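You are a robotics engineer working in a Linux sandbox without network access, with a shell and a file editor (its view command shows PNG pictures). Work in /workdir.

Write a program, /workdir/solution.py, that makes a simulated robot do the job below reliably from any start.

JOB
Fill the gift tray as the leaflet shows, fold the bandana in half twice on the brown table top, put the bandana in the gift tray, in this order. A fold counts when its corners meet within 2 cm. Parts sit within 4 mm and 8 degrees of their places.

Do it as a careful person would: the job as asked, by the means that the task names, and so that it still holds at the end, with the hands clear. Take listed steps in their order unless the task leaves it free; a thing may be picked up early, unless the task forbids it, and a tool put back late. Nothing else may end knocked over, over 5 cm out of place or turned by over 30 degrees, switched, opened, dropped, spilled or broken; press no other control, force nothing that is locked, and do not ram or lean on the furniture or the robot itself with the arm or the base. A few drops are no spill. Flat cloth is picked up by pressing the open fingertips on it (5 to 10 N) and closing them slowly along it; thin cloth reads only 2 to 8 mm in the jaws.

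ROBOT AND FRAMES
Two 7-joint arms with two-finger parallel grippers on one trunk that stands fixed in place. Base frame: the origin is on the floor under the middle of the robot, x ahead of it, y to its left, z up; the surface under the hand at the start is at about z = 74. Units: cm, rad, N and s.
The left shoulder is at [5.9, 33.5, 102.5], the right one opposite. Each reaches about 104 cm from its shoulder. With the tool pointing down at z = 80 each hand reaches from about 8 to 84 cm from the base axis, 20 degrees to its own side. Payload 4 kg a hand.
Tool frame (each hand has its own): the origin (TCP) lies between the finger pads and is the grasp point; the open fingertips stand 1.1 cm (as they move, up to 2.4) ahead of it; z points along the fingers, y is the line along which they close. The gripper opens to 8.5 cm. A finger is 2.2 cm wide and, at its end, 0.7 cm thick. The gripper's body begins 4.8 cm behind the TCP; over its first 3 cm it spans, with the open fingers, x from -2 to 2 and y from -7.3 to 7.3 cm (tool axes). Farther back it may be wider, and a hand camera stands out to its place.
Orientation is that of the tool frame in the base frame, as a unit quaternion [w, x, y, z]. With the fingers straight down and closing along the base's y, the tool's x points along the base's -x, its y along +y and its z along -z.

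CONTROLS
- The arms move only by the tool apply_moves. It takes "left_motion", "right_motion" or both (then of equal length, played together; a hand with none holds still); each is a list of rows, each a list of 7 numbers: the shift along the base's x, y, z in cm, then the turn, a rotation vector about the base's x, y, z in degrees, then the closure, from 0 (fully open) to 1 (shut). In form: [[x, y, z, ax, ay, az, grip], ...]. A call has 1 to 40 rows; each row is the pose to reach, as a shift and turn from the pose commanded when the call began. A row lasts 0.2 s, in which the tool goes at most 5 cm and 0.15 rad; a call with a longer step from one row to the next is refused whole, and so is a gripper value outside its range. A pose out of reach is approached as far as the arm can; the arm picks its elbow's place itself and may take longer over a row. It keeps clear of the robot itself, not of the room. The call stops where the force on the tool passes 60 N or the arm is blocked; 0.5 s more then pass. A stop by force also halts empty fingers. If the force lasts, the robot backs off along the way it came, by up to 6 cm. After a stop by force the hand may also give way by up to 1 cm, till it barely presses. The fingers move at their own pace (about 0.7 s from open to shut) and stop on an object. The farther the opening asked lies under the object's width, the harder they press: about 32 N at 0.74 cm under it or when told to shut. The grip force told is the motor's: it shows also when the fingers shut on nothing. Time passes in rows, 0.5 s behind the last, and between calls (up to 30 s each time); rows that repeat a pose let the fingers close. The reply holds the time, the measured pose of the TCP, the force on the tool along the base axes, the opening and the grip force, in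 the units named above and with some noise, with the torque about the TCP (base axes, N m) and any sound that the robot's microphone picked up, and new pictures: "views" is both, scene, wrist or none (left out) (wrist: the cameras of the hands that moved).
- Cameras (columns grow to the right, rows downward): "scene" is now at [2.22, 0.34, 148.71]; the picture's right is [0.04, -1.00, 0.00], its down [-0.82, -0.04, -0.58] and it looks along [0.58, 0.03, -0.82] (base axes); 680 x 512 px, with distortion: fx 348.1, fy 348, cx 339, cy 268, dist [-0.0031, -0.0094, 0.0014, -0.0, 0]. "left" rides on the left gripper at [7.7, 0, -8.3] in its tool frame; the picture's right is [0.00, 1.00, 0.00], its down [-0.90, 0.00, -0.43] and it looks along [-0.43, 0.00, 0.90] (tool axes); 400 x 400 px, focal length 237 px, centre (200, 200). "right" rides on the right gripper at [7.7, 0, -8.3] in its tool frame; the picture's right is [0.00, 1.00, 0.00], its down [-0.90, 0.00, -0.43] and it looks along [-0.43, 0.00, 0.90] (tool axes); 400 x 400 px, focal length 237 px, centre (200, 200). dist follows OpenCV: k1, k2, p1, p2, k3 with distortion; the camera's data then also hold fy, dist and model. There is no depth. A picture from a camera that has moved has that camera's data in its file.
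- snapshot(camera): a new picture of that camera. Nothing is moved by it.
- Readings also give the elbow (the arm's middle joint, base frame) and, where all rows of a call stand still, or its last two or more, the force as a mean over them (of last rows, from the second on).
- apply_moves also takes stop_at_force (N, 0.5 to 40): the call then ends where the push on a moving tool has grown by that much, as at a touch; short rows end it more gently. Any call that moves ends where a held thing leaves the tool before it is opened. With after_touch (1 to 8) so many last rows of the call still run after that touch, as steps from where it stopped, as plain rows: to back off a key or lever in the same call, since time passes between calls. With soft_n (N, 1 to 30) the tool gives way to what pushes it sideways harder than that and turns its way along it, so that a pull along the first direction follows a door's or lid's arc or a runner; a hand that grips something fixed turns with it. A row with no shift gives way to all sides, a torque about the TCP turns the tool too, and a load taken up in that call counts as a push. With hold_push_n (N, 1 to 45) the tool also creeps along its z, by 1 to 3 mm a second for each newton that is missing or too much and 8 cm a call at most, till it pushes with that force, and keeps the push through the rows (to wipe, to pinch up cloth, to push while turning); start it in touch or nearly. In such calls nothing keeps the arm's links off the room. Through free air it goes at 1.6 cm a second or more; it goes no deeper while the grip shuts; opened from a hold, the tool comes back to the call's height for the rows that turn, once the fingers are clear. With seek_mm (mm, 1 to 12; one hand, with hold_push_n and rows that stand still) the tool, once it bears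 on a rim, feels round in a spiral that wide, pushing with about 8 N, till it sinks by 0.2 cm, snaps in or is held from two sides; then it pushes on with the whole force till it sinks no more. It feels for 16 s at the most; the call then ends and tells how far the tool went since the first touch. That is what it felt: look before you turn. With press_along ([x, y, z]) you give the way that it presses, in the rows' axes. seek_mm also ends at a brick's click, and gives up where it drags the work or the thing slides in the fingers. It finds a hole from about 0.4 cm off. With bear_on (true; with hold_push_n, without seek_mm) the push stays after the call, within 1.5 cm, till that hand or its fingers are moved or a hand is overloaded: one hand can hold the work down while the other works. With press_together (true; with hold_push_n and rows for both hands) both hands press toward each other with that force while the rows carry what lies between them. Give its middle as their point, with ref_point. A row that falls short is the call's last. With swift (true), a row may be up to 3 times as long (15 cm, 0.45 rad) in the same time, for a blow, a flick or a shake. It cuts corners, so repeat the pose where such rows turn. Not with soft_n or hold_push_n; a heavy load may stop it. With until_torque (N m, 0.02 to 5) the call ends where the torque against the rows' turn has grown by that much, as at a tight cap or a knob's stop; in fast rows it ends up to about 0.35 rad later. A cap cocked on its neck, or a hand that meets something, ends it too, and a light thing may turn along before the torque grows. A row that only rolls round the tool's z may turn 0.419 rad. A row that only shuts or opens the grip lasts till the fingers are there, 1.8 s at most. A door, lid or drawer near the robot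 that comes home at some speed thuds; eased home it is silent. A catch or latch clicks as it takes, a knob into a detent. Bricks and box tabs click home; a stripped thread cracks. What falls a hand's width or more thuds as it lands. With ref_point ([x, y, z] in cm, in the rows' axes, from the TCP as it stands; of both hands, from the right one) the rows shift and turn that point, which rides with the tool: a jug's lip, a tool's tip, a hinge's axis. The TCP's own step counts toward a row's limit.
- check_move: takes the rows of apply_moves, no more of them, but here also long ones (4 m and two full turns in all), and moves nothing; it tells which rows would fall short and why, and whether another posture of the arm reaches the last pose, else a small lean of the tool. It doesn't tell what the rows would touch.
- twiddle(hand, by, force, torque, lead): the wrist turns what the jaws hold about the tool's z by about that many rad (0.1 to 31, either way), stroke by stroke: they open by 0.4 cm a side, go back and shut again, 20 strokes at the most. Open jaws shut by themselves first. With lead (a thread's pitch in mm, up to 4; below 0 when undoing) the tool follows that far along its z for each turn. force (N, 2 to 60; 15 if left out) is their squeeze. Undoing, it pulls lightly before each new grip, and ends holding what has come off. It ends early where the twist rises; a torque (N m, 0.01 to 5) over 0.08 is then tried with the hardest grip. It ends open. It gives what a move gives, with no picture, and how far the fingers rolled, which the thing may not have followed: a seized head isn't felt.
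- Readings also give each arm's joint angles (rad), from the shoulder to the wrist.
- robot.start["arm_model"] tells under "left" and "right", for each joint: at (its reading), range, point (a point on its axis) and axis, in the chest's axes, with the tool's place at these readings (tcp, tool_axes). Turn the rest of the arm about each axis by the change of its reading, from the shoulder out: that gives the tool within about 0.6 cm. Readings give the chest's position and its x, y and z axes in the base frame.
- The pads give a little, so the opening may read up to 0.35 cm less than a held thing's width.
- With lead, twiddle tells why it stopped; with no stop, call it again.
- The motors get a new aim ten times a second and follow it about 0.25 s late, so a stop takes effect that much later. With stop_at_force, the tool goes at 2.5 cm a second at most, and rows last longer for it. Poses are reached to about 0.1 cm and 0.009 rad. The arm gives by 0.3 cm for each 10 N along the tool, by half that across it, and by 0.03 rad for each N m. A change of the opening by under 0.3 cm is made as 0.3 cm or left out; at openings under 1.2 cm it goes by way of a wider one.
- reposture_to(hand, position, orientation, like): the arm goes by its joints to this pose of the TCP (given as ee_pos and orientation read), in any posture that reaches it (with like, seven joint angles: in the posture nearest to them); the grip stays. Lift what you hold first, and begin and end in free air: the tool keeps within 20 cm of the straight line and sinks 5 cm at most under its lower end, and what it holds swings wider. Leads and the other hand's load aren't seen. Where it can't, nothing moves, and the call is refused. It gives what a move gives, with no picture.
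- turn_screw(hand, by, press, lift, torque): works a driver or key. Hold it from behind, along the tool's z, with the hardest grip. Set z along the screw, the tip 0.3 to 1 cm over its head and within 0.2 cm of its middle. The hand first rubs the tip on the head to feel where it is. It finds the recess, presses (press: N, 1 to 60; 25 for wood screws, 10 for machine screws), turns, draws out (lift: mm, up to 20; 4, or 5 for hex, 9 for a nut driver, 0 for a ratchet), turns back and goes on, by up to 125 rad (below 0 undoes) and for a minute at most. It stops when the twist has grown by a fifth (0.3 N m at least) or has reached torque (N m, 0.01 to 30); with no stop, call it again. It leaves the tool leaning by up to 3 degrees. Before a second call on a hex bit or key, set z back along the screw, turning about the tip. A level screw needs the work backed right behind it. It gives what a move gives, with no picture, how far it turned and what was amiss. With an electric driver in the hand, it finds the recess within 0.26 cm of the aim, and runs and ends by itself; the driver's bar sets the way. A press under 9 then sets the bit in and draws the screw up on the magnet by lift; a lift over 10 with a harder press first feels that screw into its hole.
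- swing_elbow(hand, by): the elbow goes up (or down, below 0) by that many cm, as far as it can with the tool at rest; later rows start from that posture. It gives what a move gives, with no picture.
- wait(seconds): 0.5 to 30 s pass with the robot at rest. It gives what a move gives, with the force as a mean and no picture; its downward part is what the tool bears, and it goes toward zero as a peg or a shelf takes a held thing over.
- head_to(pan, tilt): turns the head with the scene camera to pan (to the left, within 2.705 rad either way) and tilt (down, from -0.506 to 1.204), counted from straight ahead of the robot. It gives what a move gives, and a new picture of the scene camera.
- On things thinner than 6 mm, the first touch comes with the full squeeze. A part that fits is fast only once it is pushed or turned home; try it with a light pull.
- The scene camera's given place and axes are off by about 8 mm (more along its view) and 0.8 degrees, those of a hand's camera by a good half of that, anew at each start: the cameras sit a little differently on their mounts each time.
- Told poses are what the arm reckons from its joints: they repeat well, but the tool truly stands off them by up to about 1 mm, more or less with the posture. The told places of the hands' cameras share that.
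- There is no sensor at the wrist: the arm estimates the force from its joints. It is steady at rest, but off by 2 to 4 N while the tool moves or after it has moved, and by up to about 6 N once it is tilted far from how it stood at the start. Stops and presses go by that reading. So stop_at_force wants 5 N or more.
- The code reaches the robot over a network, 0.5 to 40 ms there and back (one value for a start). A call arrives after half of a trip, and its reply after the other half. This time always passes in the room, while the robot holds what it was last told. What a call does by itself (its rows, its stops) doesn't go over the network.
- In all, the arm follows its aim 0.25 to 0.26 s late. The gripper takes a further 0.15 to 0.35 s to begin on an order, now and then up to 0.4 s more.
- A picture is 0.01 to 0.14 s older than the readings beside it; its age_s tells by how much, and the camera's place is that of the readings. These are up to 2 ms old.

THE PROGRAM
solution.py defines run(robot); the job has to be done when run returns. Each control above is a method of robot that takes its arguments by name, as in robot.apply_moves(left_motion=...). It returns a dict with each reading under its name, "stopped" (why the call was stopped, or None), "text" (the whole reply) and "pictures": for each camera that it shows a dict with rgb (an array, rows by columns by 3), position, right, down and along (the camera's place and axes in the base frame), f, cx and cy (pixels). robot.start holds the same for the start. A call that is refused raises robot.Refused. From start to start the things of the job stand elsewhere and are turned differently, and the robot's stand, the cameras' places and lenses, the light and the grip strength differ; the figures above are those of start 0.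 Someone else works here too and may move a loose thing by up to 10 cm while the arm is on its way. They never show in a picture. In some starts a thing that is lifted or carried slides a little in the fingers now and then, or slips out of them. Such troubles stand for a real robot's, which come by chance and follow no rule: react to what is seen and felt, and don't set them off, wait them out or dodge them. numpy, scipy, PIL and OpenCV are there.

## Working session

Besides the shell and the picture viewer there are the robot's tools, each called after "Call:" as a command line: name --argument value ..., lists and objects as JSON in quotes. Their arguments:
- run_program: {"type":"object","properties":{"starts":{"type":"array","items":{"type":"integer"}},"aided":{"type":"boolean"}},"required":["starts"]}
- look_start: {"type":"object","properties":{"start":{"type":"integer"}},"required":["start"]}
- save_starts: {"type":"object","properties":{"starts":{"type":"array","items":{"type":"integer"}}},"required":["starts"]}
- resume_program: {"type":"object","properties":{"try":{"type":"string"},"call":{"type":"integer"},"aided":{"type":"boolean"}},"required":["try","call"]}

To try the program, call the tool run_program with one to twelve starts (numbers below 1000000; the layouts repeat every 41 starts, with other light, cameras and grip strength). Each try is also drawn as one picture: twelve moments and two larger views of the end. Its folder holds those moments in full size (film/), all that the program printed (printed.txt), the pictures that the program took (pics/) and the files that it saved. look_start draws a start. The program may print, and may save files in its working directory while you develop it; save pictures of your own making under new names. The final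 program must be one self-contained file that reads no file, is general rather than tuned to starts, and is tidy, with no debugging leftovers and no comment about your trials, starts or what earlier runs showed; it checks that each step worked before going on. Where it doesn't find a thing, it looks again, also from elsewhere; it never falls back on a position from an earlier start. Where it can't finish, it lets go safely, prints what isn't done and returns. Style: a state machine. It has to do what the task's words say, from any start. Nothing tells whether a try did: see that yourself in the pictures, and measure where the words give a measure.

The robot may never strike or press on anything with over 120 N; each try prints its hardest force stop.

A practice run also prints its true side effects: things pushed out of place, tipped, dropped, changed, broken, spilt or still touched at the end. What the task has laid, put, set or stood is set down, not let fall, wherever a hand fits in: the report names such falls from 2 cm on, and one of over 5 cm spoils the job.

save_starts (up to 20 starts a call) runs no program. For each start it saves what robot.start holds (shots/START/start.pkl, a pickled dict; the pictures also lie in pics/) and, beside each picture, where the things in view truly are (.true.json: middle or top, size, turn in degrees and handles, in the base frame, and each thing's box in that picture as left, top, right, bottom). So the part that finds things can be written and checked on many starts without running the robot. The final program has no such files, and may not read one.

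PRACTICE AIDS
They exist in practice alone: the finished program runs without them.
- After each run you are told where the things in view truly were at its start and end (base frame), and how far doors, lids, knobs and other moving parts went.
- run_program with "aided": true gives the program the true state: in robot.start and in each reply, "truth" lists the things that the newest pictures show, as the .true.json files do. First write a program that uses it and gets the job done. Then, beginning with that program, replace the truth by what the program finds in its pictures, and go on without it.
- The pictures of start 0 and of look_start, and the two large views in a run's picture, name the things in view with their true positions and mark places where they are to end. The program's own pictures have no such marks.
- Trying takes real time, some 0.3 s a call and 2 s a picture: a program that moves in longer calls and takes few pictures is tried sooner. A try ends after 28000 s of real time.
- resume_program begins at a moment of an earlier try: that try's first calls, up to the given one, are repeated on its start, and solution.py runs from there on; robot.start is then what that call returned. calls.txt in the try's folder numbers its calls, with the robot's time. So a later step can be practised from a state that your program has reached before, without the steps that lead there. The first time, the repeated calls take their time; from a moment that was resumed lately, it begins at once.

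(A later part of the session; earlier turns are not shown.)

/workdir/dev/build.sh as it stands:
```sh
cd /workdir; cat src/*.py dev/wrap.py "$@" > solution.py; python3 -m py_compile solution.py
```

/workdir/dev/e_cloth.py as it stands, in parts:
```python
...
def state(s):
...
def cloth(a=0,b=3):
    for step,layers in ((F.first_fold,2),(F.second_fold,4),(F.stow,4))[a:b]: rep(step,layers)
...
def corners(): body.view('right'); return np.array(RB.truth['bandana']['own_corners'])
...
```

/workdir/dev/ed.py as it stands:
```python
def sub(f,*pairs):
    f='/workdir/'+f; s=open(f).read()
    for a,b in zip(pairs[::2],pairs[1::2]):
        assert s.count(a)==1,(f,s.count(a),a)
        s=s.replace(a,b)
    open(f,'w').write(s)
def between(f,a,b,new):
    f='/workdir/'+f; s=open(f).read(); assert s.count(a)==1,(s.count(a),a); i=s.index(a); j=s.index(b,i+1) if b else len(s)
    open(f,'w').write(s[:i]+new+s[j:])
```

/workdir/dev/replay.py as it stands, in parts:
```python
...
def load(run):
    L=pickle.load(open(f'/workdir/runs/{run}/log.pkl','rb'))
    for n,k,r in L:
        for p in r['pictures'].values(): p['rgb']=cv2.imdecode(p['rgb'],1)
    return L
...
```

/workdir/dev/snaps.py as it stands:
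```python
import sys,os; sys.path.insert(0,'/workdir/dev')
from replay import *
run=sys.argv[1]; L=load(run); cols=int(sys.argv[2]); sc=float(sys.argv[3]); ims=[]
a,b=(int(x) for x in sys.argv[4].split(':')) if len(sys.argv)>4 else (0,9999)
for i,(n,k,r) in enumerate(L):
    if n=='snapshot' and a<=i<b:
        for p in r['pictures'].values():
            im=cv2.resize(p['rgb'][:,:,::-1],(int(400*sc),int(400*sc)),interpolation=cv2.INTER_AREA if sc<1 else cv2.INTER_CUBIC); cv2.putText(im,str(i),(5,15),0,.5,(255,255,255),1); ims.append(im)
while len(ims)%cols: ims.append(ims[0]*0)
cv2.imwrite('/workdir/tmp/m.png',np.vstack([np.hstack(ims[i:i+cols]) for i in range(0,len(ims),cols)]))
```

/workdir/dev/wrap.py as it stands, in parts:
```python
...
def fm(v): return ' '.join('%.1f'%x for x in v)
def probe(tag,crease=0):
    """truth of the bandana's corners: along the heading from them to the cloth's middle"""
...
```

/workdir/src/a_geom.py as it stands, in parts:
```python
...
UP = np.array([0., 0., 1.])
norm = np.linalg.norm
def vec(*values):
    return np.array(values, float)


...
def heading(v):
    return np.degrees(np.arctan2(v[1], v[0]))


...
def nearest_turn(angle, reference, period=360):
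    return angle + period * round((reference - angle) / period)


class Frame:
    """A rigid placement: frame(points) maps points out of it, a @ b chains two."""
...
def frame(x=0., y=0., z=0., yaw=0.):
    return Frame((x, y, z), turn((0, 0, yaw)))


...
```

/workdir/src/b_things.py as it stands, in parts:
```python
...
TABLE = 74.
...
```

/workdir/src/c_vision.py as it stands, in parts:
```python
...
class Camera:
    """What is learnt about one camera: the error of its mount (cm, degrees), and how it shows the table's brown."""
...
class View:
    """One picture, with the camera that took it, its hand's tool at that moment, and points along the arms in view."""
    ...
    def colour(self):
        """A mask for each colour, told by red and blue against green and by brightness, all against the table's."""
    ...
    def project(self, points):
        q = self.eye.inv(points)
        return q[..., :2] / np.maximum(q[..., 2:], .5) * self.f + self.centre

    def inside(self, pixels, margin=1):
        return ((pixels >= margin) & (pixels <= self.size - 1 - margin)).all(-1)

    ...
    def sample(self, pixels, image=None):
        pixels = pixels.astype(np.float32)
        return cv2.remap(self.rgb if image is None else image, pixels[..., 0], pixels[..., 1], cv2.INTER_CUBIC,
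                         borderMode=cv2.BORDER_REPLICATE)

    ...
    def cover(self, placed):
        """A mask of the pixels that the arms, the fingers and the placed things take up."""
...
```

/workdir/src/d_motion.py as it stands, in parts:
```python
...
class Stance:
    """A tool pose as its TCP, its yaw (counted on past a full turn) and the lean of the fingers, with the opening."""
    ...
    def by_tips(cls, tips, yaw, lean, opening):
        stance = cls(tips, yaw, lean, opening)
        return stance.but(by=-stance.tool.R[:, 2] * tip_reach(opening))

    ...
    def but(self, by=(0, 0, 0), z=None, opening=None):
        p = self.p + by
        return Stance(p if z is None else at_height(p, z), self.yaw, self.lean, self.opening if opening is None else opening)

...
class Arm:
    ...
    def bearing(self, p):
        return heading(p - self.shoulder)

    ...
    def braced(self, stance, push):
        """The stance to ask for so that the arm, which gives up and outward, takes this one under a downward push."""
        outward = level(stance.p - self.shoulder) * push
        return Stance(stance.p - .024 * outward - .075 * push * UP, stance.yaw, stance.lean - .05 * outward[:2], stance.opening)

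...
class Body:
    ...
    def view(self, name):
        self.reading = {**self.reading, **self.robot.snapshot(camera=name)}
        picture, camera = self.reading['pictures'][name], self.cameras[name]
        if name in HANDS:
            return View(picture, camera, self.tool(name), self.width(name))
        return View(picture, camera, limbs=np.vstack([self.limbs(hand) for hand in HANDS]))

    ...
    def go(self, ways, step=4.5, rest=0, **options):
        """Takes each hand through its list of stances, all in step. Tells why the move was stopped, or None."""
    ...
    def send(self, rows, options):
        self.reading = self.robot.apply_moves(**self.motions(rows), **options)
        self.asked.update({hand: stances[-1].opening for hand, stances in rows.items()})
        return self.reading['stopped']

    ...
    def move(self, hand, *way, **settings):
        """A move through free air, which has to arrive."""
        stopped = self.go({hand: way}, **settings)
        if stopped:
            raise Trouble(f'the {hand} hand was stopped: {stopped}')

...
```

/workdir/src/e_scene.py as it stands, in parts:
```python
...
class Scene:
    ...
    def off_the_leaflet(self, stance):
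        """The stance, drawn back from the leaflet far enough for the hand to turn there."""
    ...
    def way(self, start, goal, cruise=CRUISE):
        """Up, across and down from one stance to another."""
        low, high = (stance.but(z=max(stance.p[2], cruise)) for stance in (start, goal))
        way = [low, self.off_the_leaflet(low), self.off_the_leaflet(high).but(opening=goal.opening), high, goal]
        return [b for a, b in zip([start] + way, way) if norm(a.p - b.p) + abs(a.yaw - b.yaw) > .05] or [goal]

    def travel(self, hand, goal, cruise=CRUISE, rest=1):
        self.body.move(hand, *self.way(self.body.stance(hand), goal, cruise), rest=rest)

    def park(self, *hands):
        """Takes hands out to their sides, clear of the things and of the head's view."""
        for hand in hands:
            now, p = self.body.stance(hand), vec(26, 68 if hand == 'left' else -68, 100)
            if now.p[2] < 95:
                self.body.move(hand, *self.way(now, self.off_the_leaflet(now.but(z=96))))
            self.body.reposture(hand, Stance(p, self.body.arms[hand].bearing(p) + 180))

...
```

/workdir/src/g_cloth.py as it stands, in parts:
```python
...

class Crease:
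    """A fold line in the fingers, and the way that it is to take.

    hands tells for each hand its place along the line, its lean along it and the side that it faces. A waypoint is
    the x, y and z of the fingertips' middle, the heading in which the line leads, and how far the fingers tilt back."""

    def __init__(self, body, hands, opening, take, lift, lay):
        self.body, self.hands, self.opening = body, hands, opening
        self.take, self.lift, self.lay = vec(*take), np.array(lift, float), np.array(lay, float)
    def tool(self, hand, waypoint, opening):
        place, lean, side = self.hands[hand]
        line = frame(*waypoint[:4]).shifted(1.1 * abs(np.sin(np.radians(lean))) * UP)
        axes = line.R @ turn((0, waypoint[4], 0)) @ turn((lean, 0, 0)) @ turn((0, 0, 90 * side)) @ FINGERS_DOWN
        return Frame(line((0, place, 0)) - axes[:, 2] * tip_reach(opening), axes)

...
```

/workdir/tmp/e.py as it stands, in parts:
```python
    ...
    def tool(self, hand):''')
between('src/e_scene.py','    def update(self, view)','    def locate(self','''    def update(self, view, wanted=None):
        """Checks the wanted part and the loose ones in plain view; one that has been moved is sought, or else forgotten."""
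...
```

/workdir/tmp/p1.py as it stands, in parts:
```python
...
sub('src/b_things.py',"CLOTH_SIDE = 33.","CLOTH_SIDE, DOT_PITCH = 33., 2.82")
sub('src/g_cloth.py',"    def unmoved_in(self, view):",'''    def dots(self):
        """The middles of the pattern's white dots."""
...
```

```bash
cd /workdir; cat src/c_vision.py | sed -n 1,150p
```

```text
# ---------------------------------------------------------------- seeing

def tip_reach(opening):
    """How far the fingertips stand ahead of the TCP."""
    return np.sqrt(32.66 - (opening / 2 - .55) ** 2) - 3.255


def finger_shades(opening):
    """Boxes in the tool frame that cover all that the palm and the fingers hide from the hand's camera."""
    tip, palm = tip_reach(opening), Solid(0, 0, (3.6, 7), -8, -4.9)
    return [palm] + [Solid(0, side * (opening / 2 + middle), size, tip - far, tip - near) for side in (-1, 1)
                     for middle, size, far, near in ((.6, (2.6, 1.6), 2, -.2), (1., (2.8, 2.4), 4, 1.2), (1.9, (3.6, 4.2), 7.5, 3))]


class Camera:
    """What is learnt about one camera: the error of its mount (cm, degrees), and how it shows the table's brown."""

    def __init__(self):
        self.mount, self.calibrated, self.brown = np.zeros(6), False, None


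class View:
    """One picture, with the camera that took it, its hand's tool at that moment, and points along the arms in view."""

    def __init__(self, picture, camera, tool=None, opening=0., limbs=()):
        axes = np.array([picture['right'], picture['down'], picture['along']]).T
        self.told = Frame(picture['position'], Rotation.from_matrix(axes).as_matrix())
        self.camera, self.tool, self.limbs = camera, tool, limbs
        self.shades = finger_shades(opening) if tool else []
        self.f, self.centre = vec(picture['f'], picture.get('fy', picture['f'])), vec(picture['cx'], picture['cy']) - .5
        rgb = np.asarray(picture['rgb'], np.float32)
        if picture.get('dist') is not None:
            lens = np.array([[self.f[0], 0, self.centre[0]], [0, self.f[1], self.centre[1]], [0, 0, 1]])
            rgb = cv2.undistort(rgb, lens, vec(*picture['dist']))
        self.rgb, self.size = cv2.GaussianBlur(rgb, (0, 0), .7), vec(*rgb.shape[1::-1])
        if camera.brown is None:
            camera.brown = self.table_colour()

    def colour(self):
        """A mask for each colour, told by red and blue against green and by brightness, all against the table's."""
        logs = np.log(self.rgb + 4) - self.camera.brown
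        red, blue, light = logs[..., 0] - logs[..., 1], logs[..., 2] - logs[..., 1], logs.mean(2)
        brown = (np.abs(red) < .12) & (np.abs(blue + 1.7 * red) < .15)
        return {
            'brown': brown,
            'gold': (blue + 2 * red < -.21) & (blue < -.04) & (red > -.2) & (red < .3),
            'green': (red < -.2) & (blue < np.minimum(-.25 - red, .15)),
            'teal': (red < -.62) & (blue > .22) & (blue < .52),
            'blue': (red < -.1) & (blue > .2 + .7 * np.minimum(-red, .3) + .25 * np.maximum(-.45 - red, 0)),
            'red': (red > .05) & (blue > .08) & (blue + red > .28),
            'pale': (red > -.45) & (red < -.13) & (blue > .02) & (blue < .43) & (light > -.1),
            'black': (light < -.6) & (red < -.1) & (blue > .05) & (blue < .4)}

    @property
    def eye(self):
        return self.told @ Frame(self.camera.mount[:3], turn(self.camera.mount[3:]))

    def logs_at(self, points):
        pixels = self.project(points)
        return np.log(self.sample(pixels[None, self.inside(pixels)])[0] + 4)

    def table_colour(self):
        """The commonest brown in the direction of the table top."""
        found = self.logs_at(np.array(list(itertools.product(range(35, 90), range(-65, 45), [TABLE])), float))
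        tint, middle = found[:, [0, 2]] - found[:, [1]], vec(.33, -.38)
        for width in (.18, .13, .1, .1):
            chosen = norm(tint - middle, axis=1) < width
            middle = np.median(tint[chosen], 0)
        return np.median(found[chosen], 0)

    def take_colours_from(self, tray_pose):
        """The table's sheen shifts its colour in close views; the tray's matt floor is the steadier standard."""
        floor = np.array(list(itertools.product(range(-6, 7), range(-8, 9), [TRAY_WALL])), float)
        self.camera.brown = np.median(self.logs_at(tray_pose(floor)), 0) - (.58, .815, 1.)

    def project(self, points):
        q = self.eye.inv(points)
        return q[..., :2] / np.maximum(q[..., 2:], .5) * self.f + self.centre

    def inside(self, pixels, margin=1):
        return ((pixels >= margin) & (pixels <= self.size - 1 - margin)).all(-1)

    def ground(self, pixels, z):
        """Where the rays of these pixels meet the level z."""
        eye = self.eye
        rays = np.c_[(pixels - self.centre) / self.f, np.ones(len(pixels))] @ eye.R.T
        return eye.p + rays * ((z - eye.p[2]) / np.minimum(rays[:, 2], -.05))[:, None]

    def sample(self, pixels, image=None):
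        pixels = pixels.astype(np.float32)
        return cv2.remap(self.rgb if image is None else image, pixels[..., 0], pixels[..., 1], cv2.INTER_CUBIC,
                         borderMode=cv2.BORDER_REPLICATE)

    def sees(self, points, placed, own=None):
        """Which points are in the picture and hidden neither by the fingers nor by the placed things."""
        eye, seen = self.eye.p, self.inside(self.project(points), 4)
        for thing, pose in placed.items():
            local, origin = pose.inv(points), pose.inv(eye)
            for solid in thing.solids:
                seen &= ~solid.hides(local, origin, -.09 if thing is own else .1)
        for solid in self.shades:
            seen &= ~solid.hides(self.tool.inv(points), self.tool.inv(eye))
        return seen

    def cover(self, placed):
        """A mask of the pixels that the arms, the fingers and the placed things take up."""
        mask = np.zeros(self.rgb.shape[:2], np.uint8)
        corners = np.array(list(itertools.product((-1, 1), repeat=3)))
        shapes = [(pose, solid, 3 if thing.name == 'leaflet' else .3) for thing, pose in placed.items() for solid in thing.solids]
        for pose, solid, margin in shapes + [(self.tool, solid, 0) for solid in self.shades]:
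            points = pose(solid.mid + corners * (solid.half + margin))
            if self.eye.inv(points)[:, 2].max() > 1:
                cv2.fillConvexPoly(mask, cv2.convexHull(np.round(self.project(points)).astype(np.int32)), 1)
        for point in self.limbs:
            depth = self.eye.inv(point)[2]
            if depth > 12:
                cv2.circle(mask, np.round(self.project(point)).astype(int).tolist(), int(8 * self.f[0] / depth), 1, -1)
        return mask > 0

    def cloth(self):
        """A mask of the bandana with its white pattern."""
        teal = cv2.morphologyEx(self.colour['teal'].astype(np.uint8), cv2.MORPH_OPEN, np.ones((2, 2), np.uint8))
        near = cv2.morphologyEx(teal, cv2.MORPH_CLOSE, np.ones((15, 15), np.uint8))
        return ndimage.binary_fill_holes(near)


class Finder:
    """Finds a thing by colour: a pose is good where its shape covers its colours and just outside they end."""

    def __init__(self, thing, views, others):
        self.thing, self.views, self.maps = thing, views, []
        colours = [solid.colour for solid in thing.looks]
        for view in views:
            unknown = view.cover(others) | view.colour['black'] | view.cloth()
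            against = np.where(view.colour['brown'], -1, -.3)
            self.maps.append(np.array([np.pad(np.where(view.colour[c], 1, against) * ~unknown, 1) for c in colours]))
        self.skins = [self.skin(0), self.skin(.7 * thing.grain)]

    def skin(self, grow):
        skins = [solid.grown(grow).skin(self.thing.grain) for solid in self.thing.looks]
        parts = [(points, areas, np.full(len(points), index)) for index, (points, areas) in enumerate(skins)]
        points, areas, colour = (np.concatenate(column) for column in zip(*parts))
        scatter = np.random.default_rng(0).uniform(-.4, .4, points.shape) * self.thing.grain
        return points + np.cross(scatter, areas / norm(areas, axis=1, keepdims=True)), areas, colour

    def rate(self, R, p):
        """For each pose its score, and the share of its visible area that shows its colours."""
```

```bash
cd /workdir; python3 -c "
import cv2,numpy as np
ims=[cv2.resize(cv2.imread('runs/073_start3/pics/%s.png'%n),(600,600),interpolation=cv2.INTER_CUBIC) for n in ('263_right','275_left','277_right','281_left','286_right','291_right')]
cv2.imwrite('tmp/m.png',np.vstack([np.hstack(ims[:3]),np.hstack(ims[3:])]))"
```

```text
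(no output)
```

View /workdir/tmp/m.png

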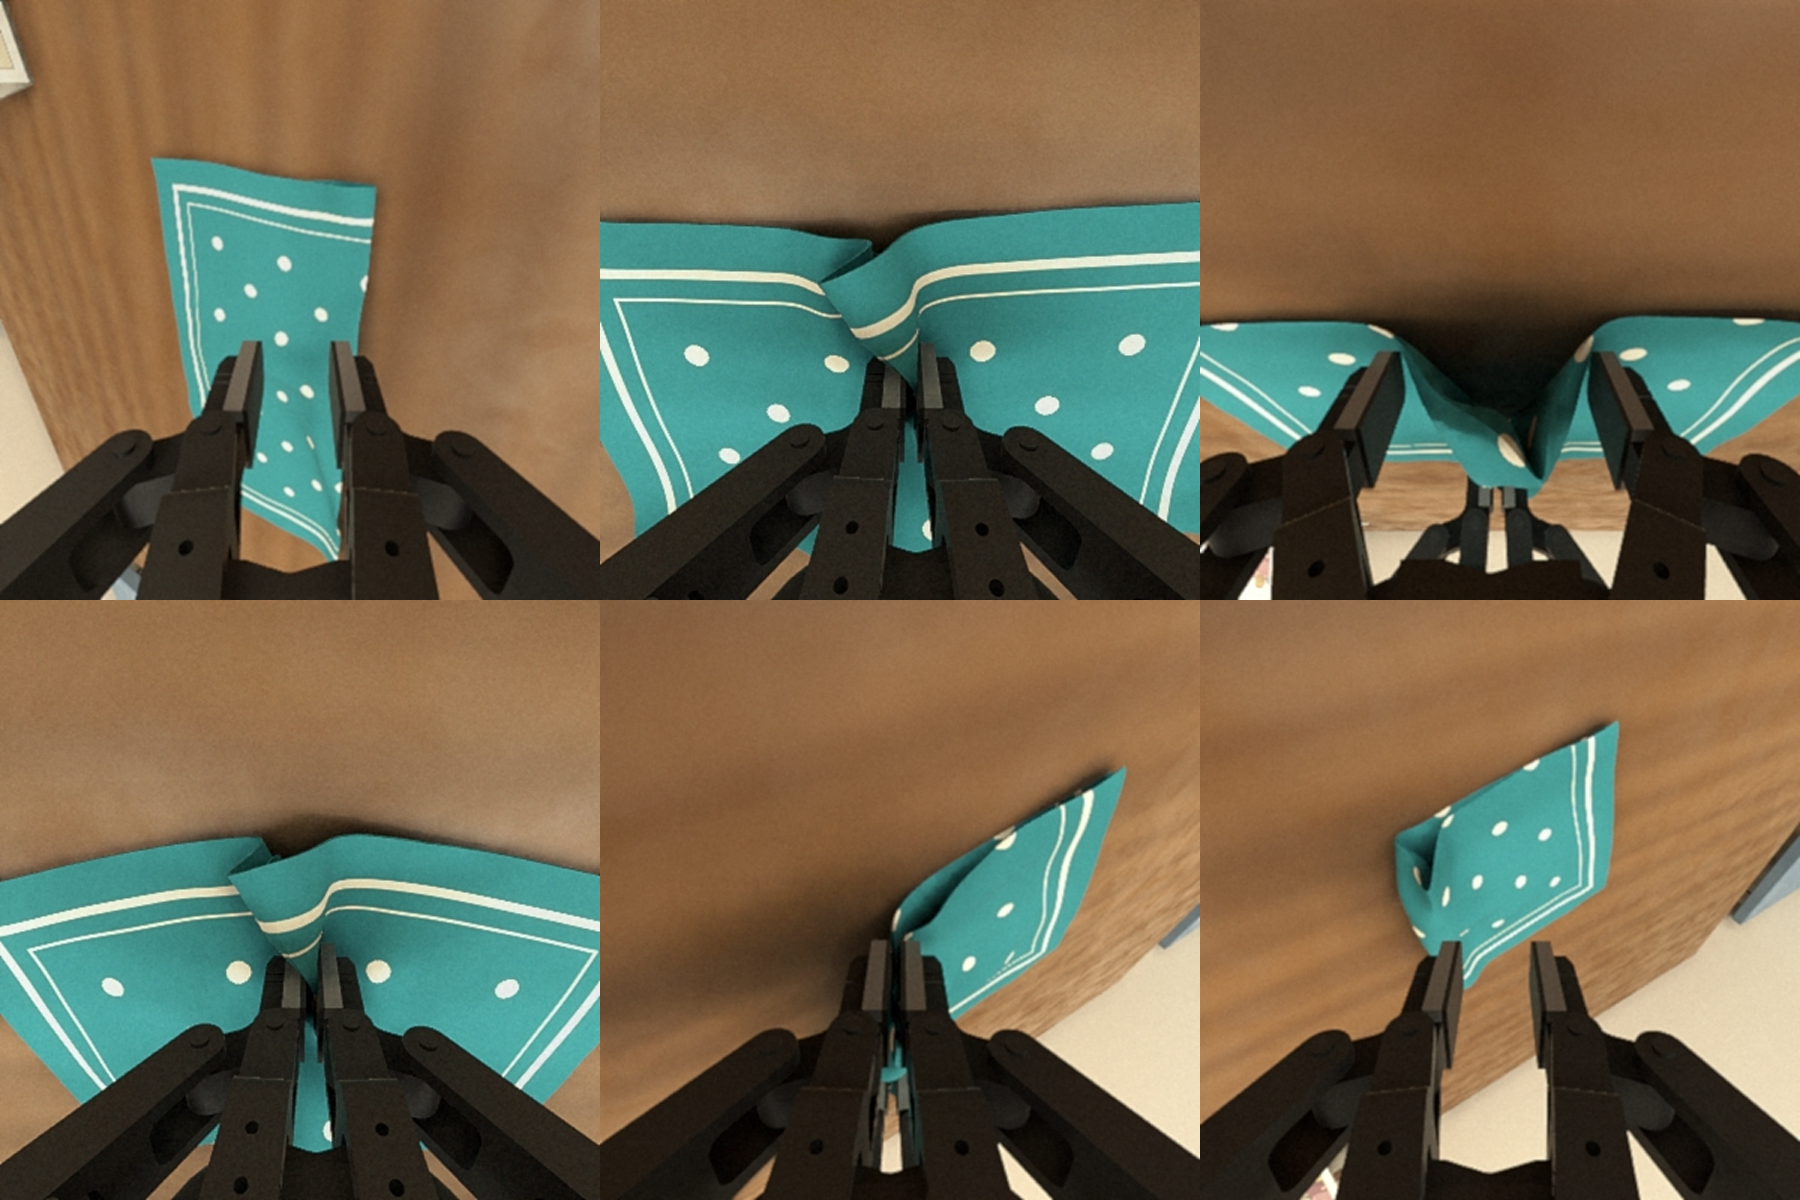

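```bash
cd /workdir; tail -3 runs/072_start3/calls.txt; cat >> dev/e_cloth.py <<'EOF'
def dr(F_,a,s,da,ds,w=0,hd=88.7):
    """press F_ at (a,s) from the corners' mean in the frame al=hd, drag by (da,ds)"""
    c=corners(); fr=frame(*c.mean(0)[:2],TABLE,hd); arm=body.arms['right']; p=fr((a,s,.55)); v=fr.R@(da,ds,0)
    Y=nearest_turn(hd-90,arm.bearing(p)+180,180)
    st=lambda q,f: arm.braced(Stance.by_tips(q,Y,(0,0),w),f)
    scene.travel('right',st(p,0).but(by=2*UP),cruise=83)
    n=int(norm(v)/.35)+1
    body.send(dict(right=[st(p+.5*UP,0),st(p,F_),st(p,F_)]+[st(p+v*(k+1)/n,F_) for k in range(n)]+[st(p+v,F_),st(p+v,0).but(by=.5*UP),st(p+v,0).but(by=3*UP),st(p+v,0).but(by=6*UP)]),{})
    c1=corners(); d=(c1-c)@fr.R; q=(c1-c1.mean(0))@fr.R
    print('!',(F_,a,s,da,ds),'dal',fm(d[:,0]),'dsd',fm(d[:,1]),'-> %.1f'%norm(c1[:,None]-c1[None],axis=2).max())
EOF
sh dev/build.sh dev/e_cloth.py; cat > tmp/queue.txt <<'EOF'
state(3); dr(3,-4,5,0,-1.2); dr(3,-9,8,-1.2,0); dr(8,-4,5,0,-1.2); dr(8,-9,8,-1.2,0); dr(16,-4,5,0,1.2); dr(8,-4,11,0,1.2); dr(8,-4,11,1.2,0); dr(8,-4,3,1.2,0); probe('end',268.7)
EOF
```

```text
243 445.1 s apply_moves
244 446.6 s apply_moves
245 448.3 s apply_moves
```

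Call:
resume_program --try "072_start3" --call 245 --aided true

```text
start 3: the program ran to its end; ended at 450 s after 2 calls; force stops 0; side effects: none; picture: runs/076_start3/film.png
truly, at the start (base frame, cm): gift tray middle [53.8, -55.0, 75.5], turned 113.0 degrees; divider bar middle [66.0, -17.8, 75.8], turned -89.0 degrees; velvet insert middle [73.2, -14.7, 77.3], turned 86.0 degrees; yellow miniature middle [43.3, -34.6, 76.5], turned -137.0 degrees; green miniature middle [50.1, -20.1, 76.5], turned -103.0 degrees; blue miniature middle [50.8, -27.3, 76.5], turned -113.0 degrees; pink miniature middle [54.1, -16.8, 76.5], turned 137.0 degrees; hand cream pot middle [56.7, -23.3, 75.6], turned 67.0 degrees; gold scarf ring middle [56.0, -31.5, 74.7], turned -102.0 degrees; silver scarf ring middle [60.9, -17.7, 74.7], turned 17.0 degrees; bandana middle [53.4, 17.0, 74.2], its own corners [[33.7, 28.6, 74.2], [41.2, -2.3, 74.1], [73.1, 4.5, 74.3], [65.8, 36.7, 74.1]], 94% lying open; brown table top top [70.5, -13.0, 74.0], turned -90.0 degrees; gift tray top [57.3, -53.5, 74.4], turned 113.0 degrees
truly, at the end (base frame, cm): gift tray middle [53.5, -55.5, 75.5], turned 113.0 degrees; divider bar middle [47.3, -58.1, 76.2], turned -67.0 degrees; velvet insert middle [43.5, -59.6, 77.7], turned 113.0 degrees; blue miniature middle [44.3, -61.5, 79.1], turned 113.0 degrees; pink miniature middle [43.1, -58.5, 79.1], turned 113.0 degrees; hand cream pot middle [41.6, -55.2, 78.2], turned 121.0 degrees; gold scarf ring middle [40.3, -51.9, 78.9], turned -102.0 degrees; silver scarf ring middle [40.3, -52.0, 80.4], turned 15.0 degrees; bandana middle [51.3, 4.8, 74.5], its own corners [[57.3, 14.7, 74.1], [59.1, 13.2, 74.1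], [59.6, 12.3, 74.1], [57.8, 14.1, 74.5]], 26% lying open; brown table top top [70.5, -13.0, 74.0], turned -90.0 degrees; gift tray top [57.0, -54.0, 74.4], turned 113.0 degrees
<run_path>.Trouble: the right hand was stopped: the arm fell short
! job state(3); dr(3,-4,5,0,-1.2); dr(3,-9,8,-1.2,0); dr(8,-4,5,0,-1.2); dr(8,-9,8,-1.2,0); dr(16,-4,5,0,1.2); dr(8,-4,11,0,1.2); dr(8,-4,11,1.2,0); dr(8,-4,3,1.2,0); probe('end',268.7)
```

```bash
cd /workdir; cat runs/076_start3/calls.log | cut -c1-250 | head -8; cat > tmp/queue.txt <<'EOF'
state(3); scene.park('left','right'); dr(3,-4,5,0,-1.2); dr(3,-9,8,-1.2,0); dr(8,-4,5,0,-1.2); dr(8,-9,8,-1.2,0); dr(16,-4,5,0,1.2); dr(8,-4,11,0,1.2); dr(8,-4,11,1.2,0); dr(8,-4,3,1.2,0); probe('end',268.7)
EOF
```

```text
! job state(3); dr(3,-4,5,0,-1.2); dr(3,-9,8,-1.2,0); dr(8,-4,5,0,-1.2); dr(8,-9,8,-1.2,0); dr(16,-4,5,0,1.2); dr(8,-4,11,0,1.2); dr(8,-4,11,1.2,0); dr(8,-4,3,1.2,0); probe('end',268.7)
1 snaps t0.0 r2 camera=right 
2 apply t450.0 r4  r[21] [44.49 -1.2  84.92] F[-1.8, 0.2, -0.7] w1.95 g0.1 q[-0.5  0.1  0.1] 
Traceback (most recent call last):
  File "solution.py", line 1742, in run
    try: (globals().get('exp') or _run)(LOG)
         ~~~~~~~~~~~~~~~~~~~~~~~~~~~~~~^^^^^
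  File "solution.py", line 1794, in exp
```

Call:
resume_program --try "072_start3" --call 245 --aided true

```text
start 3: the program ran to its end; ended at 449 s after 1 calls; force stops 0; side effects: none; picture: runs/077_start3/film.png
truly, at the start (base frame, cm): gift tray middle [53.8, -55.0, 75.5], turned 113.0 degrees; divider bar middle [66.0, -17.8, 75.8], turned -89.0 degrees; velvet insert middle [73.2, -14.7, 77.3], turned 86.0 degrees; yellow miniature middle [43.3, -34.6, 76.5], turned -137.0 degrees; green miniature middle [50.1, -20.1, 76.5], turned -103.0 degrees; blue miniature middle [50.8, -27.3, 76.5], turned -113.0 degrees; pink miniature middle [54.1, -16.8, 76.5], turned 137.0 degrees; hand cream pot middle [56.7, -23.3, 75.6], turned 67.0 degrees; gold scarf ring middle [56.0, -31.5, 74.7], turned -102.0 degrees; silver scarf ring middle [60.9, -17.7, 74.7], turned 17.0 degrees; bandana middle [53.4, 17.0, 74.2], its own corners [[33.7, 28.6, 74.2], [41.2, -2.3, 74.1], [73.1, 4.5, 74.3], [65.8, 36.7, 74.1]], 94% lying open; brown table top top [70.5, -13.0, 74.0], turned -90.0 degrees; gift tray top [57.3, -53.5, 74.4], turned 113.0 degrees
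truly, at the end (base frame, cm): gift tray middle [53.5, -55.5, 75.5], turned 113.0 degrees; divider bar middle [47.3, -58.1, 76.2], turned -67.0 degrees; velvet insert middle [43.5, -59.6, 77.7], turned 113.0 degrees; yellow miniature middle [46.6, -67.2, 79.1], turned 113.0 degrees; green miniature middle [45.4, -64.3, 79.1], turned 112.0 degrees; blue miniature middle [44.3, -61.5, 79.1], turned 113.0 degrees; pink miniature middle [43.1, -58.5, 79.1], turned 113.0 degrees; hand cream pot middle [41.6, -55.2, 78.2], turned 121.0 degrees; gold scarf ring middle [40.3, -51.9, 78.9], turned -102.0 degrees; silver scarf ring middle [40.3, -52.0, 80.4], turned 15.0 degrees; bandana middle [51.3, 4.8, 74.5], its own corners [[57.3, 14.7, 74.1], [59.1, 13.2, 74.1], [59.6, 12.3, 74.1], [57.8, 14.1, 74.5]], 26% lying open; brown table top top [70.5, -13.0, 74.0], turned -90.0 degrees; gift tray top [57.0, -54.0, 74.4], turned 113.0 degrees
<run_path>.Trouble: the left hand was stopped: the arm fell short
! job state(3); scene.park('left','right'); dr(3,-4,5,0,-1.2); dr(3,-9,8,-1.2,0); dr(8,-4,5,0,-1.2); dr(8,-9,8,-1.2,0); dr(16,-4,5,0,1.2); dr(8,-4,11,0,1.2); dr(8,-4,11,1.2,0); dr(8,-4,3,1.2,0); probe('end',268.7)
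```

```bash
cd /workdir; cat runs/077_start3/calls.log | cut -c1-250 | head -3; tail -12 runs/072_start3/calls.log | cut -c1-250; python3 - <<'EOF'
exec(open('dev/ed.py').read())
sub('src/e_scene.py',"self.body.move(hand, *self.way(now, self.off_the_leaflet(now.but(z=96))))","self.body.go({hand: self.way(now, self.off_the_leaflet(now.but(z=96)))})")
EOF
sh dev/build.sh dev/e_cloth.py; cat > tmp/queue.txt <<'EOF'
state(3); scene.park('left','right'); dr(3,-4,5,0,-1.2); dr(3,-9,8,-1.2,0); dr(8,-4,5,0,-1.2); dr(8,-9,8,-1.2,0); dr(16,-4,5,0,1.2); dr(8,-4,11,0,1.2); dr(8,-4,11,1.2,0); dr(8,-4,3,1.2,0); probe('end',268.7)
EOF
```

```text
! job state(3); scene.park('left','right'); dr(3,-4,5,0,-1.2); dr(3,-9,8,-1.2,0); dr(8,-4,5,0,-1.2); dr(8,-9,8,-1.2,0); dr(16,-4,5,0,1.2); dr(8,-4,11,0,1.2); dr(8,-4,11,1.2,0); dr(8,-4,3,1.2,0); probe('end',268.7)
1 apply t449.4 r2  l[1] [55.37 -3.1  93.53] F[-1.0, 0.0, 0.6] w2.44 g0.1 q[ 0.5  2.  -0.6] 
Traceback (most recent call last):
  File "solution.py", line 1763, in rep
    if step(k): break
       ~~~~^^^
  File "solution.py", line 1649, in second_fold
    self.scene.park('left')
    ~~~~~~~~~~~~~~~^^^^^^^^
  File "solution.py", line 834, in park
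    self.body.move(hand, *self.way(now, self.off_the_leaflet(now.but(z=96))))
    ~~~~~~~~~~~~~~^^^^^^^^^^^^^^^^^^^^^^^^^^^^^^^^^^^^^^^^^^^^^^^^^^^^^^^^^^^
  File "solution.py", line 728, in move
    raise Trouble(f'the {hand} hand was stopped: {stopped}')
<run_path>.Trouble: the left hand was stopped: the arm fell short
```

Call:
resume_program --try "072_start3" --call 245 --aided true

```text
start 3: the program ran to its end; ended at 506 s after 37 calls; force stops 0; side effects: none; picture: runs/078_start3/film.png
truly, at the start (base frame, cm): gift tray middle [53.8, -55.0, 75.5], turned 113.0 degrees; divider bar middle [66.0, -17.8, 75.8], turned -89.0 degrees; velvet insert middle [73.2, -14.7, 77.3], turned 86.0 degrees; yellow miniature middle [43.3, -34.6, 76.5], turned -137.0 degrees; green miniature middle [50.1, -20.1, 76.5], turned -103.0 degrees; blue miniature middle [50.8, -27.3, 76.5], turned -113.0 degrees; pink miniature middle [54.1, -16.8, 76.5], turned 137.0 degrees; hand cream pot middle [56.7, -23.3, 75.6], turned 67.0 degrees; gold scarf ring middle [56.0, -31.5, 74.7], turned -102.0 degrees; silver scarf ring middle [60.9, -17.7, 74.7], turned 17.0 degrees; bandana middle [53.4, 17.0, 74.2], its own corners [[33.7, 28.6, 74.2], [41.2, -2.3, 74.1], [73.1, 4.5, 74.3], [65.8, 36.7, 74.1]], 94% lying open; brown table top top [70.5, -13.0, 74.0], turned -90.0 degrees; gift tray top [57.3, -53.5, 74.4], turned 113.0 degrees
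truly, at the end (base frame, cm): gift tray middle [53.5, -55.5, 75.5], turned 113.0 degrees; divider bar middle [47.3, -58.1, 76.2], turned -67.0 degrees; velvet insert middle [43.5, -59.6, 77.7], turned 113.0 degrees; yellow miniature middle [46.6, -67.2, 79.1], turned 113.0 degrees; green miniature middle [45.4, -64.3, 79.1], turned 112.0 degrees; blue miniature middle [44.3, -61.5, 79.1], turned 113.0 degrees; pink miniature middle [43.1, -58.5, 79.1], turned 113.0 degrees; hand cream pot middle [41.6, -55.2, 78.2], turned 121.0 degrees; silver scarf ring middle [40.3, -52.0, 80.4], turned 15.0 degrees; bandana middle [51.1, 4.7, 74.5], its own corners [[57.1, 14.6, 74.1], [58.9, 13.0, 74.1], [59.4, 12.1, 74.1], [57.6, 13.9, 74.5]], 26% lying open; gift tray top [57.0, -54.0, 74.4], turned 113.0 degrees
ok
! job state(3); scene.park('left','right'); dr(3,-4,5,0,-1.2); dr(3,-9,8,-1.2,0); dr(8,-4,5,0,-1.2); dr(8,-9,8,-1.2,0); dr(16,-4,5,0,1.2); dr(8,-4,11,0,1.2); dr(8,-4,11,1.2,0); dr(8,-4,3,1.2,0); probe('end',268.7)
! (3, -4, 5, 0, -1.2) dal -0.3 -0.4 -0.4 -0.3 dsd -1.3 -1.2 -1.2 -1.3 -> 3.3
! (3, -9, 8, -1.2, 0) dal -0.8 -0.8 -0.9 -0.9 dsd 0.3 0.2 0.3 0.2 -> 3.4
! (8, -4, 5, 0, -1.2) dal -0.1 -0.1 0.0 -0.1 dsd -1.2 -1.1 -1.1 -1.1 -> 3.3
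! (8, -9, 8, -1.2, 0) dal -1.1 -1.1 -1.1 -1.1 dsd 0.2 0.1 0.1 0.1 -> 3.3
! (16, -4, 5, 0, 1.2) dal 0.1 0.2 0.1 0.1 dsd 1.2 1.2 1.2 1.3 -> 3.3
! (8, -4, 11, 0, 1.2) dal 0.3 0.2 0.3 0.3 dsd 1.2 1.1 1.1 1.2 -> 3.4
! (8, -4, 11, 1.2, 0) dal 0.7 0.7 0.7 0.7 dsd -0.2 -0.1 -0.1 -0.2 -> 3.3
! (8, -4, 3, 1.2, 0) dal 1.1 1.1 1.1 1.1 dsd 0.0 0.0 -0.1 0.0 -> 3.4
! end 3.4 al 1.2 -0.4 -1.3 0.5 sd 1.2 -0.7 -1.2 0.7 top 77.1 0.0
```

```bash
cd /workdir; cat dev/off.py dev/replay.py; python3 - <<'EOF'
exec(open('dev/ed.py').read())
sub('src/g_cloth.py','''class Crease:''','''def mirror_axis(view, line):
    """By how many degrees the pattern's axis of symmetry is turned from a frame's y axis, and how well its halves agree."""
    white = cv2.GaussianBlur((view.cloth() & ~view.colour['teal'] & ~view.colour['black']).astype(np.float32), (0, 0), 3)
    grid, hidden = np.array(list(itertools.product(np.arange(3, 10, .2), np.arange(-12, 12, .2), [0]))), view.cover({}).astype(np.float32)

    def agreement(guess):
        pixels = np.array([view.project((line @ frame(guess[1], 0, 0, guess[0]))(grid * (side, 1, 1))) for side in (1, -1)])
        return np.corrcoef(view.sample(pixels, white)[:, (view.inside(pixels) & (view.sample(pixels, hidden) < .1)).all(0)])[0, 1]

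    best = vec(0, 0)
    for step in (2, .5, .125):
        best = max((best + step * vec(i, j / 8) for i in range(-5, 6) for j in range(-4, 5)), key=agreement)
    print('  mirror', best, agreement(best))  #D
    return best[0], agreement(best)


class Crease:''')
EOF
sh dev/build.sh dev/e_cloth.py; cat > tmp/t.py <<'EOF'
exec(open('/workdir/dev/off.py').read())
import time
for run in ('072','073'):
    L=load(run)
    for i,(n,k,r) in enumerate(L):
        if 'left_ee_pos' in r: last=r
        if n=='snapshot' and k['camera']=='left':
            w,x,y,z=last['left_orientation']; tool=Frame(last['left_ee_pos'],Rotation.from_quat([x,y,z,w]).as_matrix())
            v=View(r['pictures']['left'],Camera(),tool,last['left_gripper_width'])
            line=frame(*tool.p[:2],74.4,nearest_turn(heading(tool.R[:,1]),270,180)); t=time.time()
            print(run,i,heading(line.R[:,0]),mirror_axis(v,line),time.time()-t)
EOF
python3 tmp/t.py
```

```text
# offline harness: solution.py namespace + replay of a run's log
import sys,os; sys.path.insert(0,'/workdir/dev')
from replay import *
os.makedirs('/workdir/tmp/rp',exist_ok=True); os.chdir('/workdir/tmp/rp')
exec(compile(open('/workdir/solution.py').read(),'/workdir/solution.py','exec'),globals())
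def begin(run):
    global LOG
    LOG=Logged(Replay(run)); setup(LOG)
import sys,os,pickle,cv2,numpy as np
class Done(Exception): pass
def load(run):
    L=pickle.load(open(f'/workdir/runs/{run}/log.pkl','rb'))
    for n,k,r in L:
        for p in r['pictures'].values(): p['rgb']=cv2.imdecode(p['rgb'],1)
    return L
class Replay:
    class Refused(Exception): pass
    def __init__(s,run): s.L=load(run); s.start=s.L[0][2]; s.i=0
    def __getattr__(s,name):
        def call(**kw):
            s.i+=1
            while s.i<len(s.L) and s.L[s.i][0]!=name and name=='snapshot': s.i+=1
            if s.i>=len(s.L): raise Done()
            if s.L[s.i][0]!=name: s.i-=1
            return s.L[s.i][2]
        return call
if __name__=='__main__':
    os.makedirs('/workdir/tmp/rp',exist_ok=True); os.chdir('/workdir/tmp/rp')
    G={}; exec(compile(open('/workdir/solution.py').read(),'/workdir/solution.py','exec'),G)
    for r in sys.argv[1:]:
        G['run'](Replay(r)); print('==',r); print(''.join(l for l in open('calls.log') if not l[0].isdigit()))Traceback (most recent call last):
  File "/workdir/tmp/t.py", line 4, in <module>
    L=load(run)
  File "/workdir/dev/replay.py", line 4, in load
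    L=pickle.load(open(f'/workdir/runs/{run}/log.pkl','rb'))
                  ~~~~^^^^^^^^^^^^^^^^^^^^^^^^^^^^^^^^^^^^^
FileNotFoundError: [Errno 2] No such file or directory: '/workdir/runs/072/log.pkl'
```

```bash
cd /workdir; sed -i "s/L=load(run)/L=load(run+'_start3')/" tmp/t.py; python3 tmp/t.py
```

```text
  mirror [1.62 0.47] 0.7529918457350402
072 11 -91.83331034529898 (np.float64(1.625), np.float64(0.7529918457350402)) 0.5431661605834961
  mirror [3.12 0.44] 0.879292840496557
072 16 -91.83331034529898 (np.float64(3.125), np.float64(0.879292840496557)) 0.5210585594177246
  mirror [2.12 0.44] 0.8915121642918249
073 11 -91.26045757272695 (np.float64(2.125), np.float64(0.8915121642918249)) 0.5504465103149414
  mirror [0.   0.41] 0.9747188201218228
073 16 -91.26045757272695 (np.float64(0.0), np.float64(0.9747188201218228)) 0.4783182144165039
```

```bash
cd /workdir; python3 dev/snaps.py 072_start3 3 1.1 10:23
```

```text
(no output)
```

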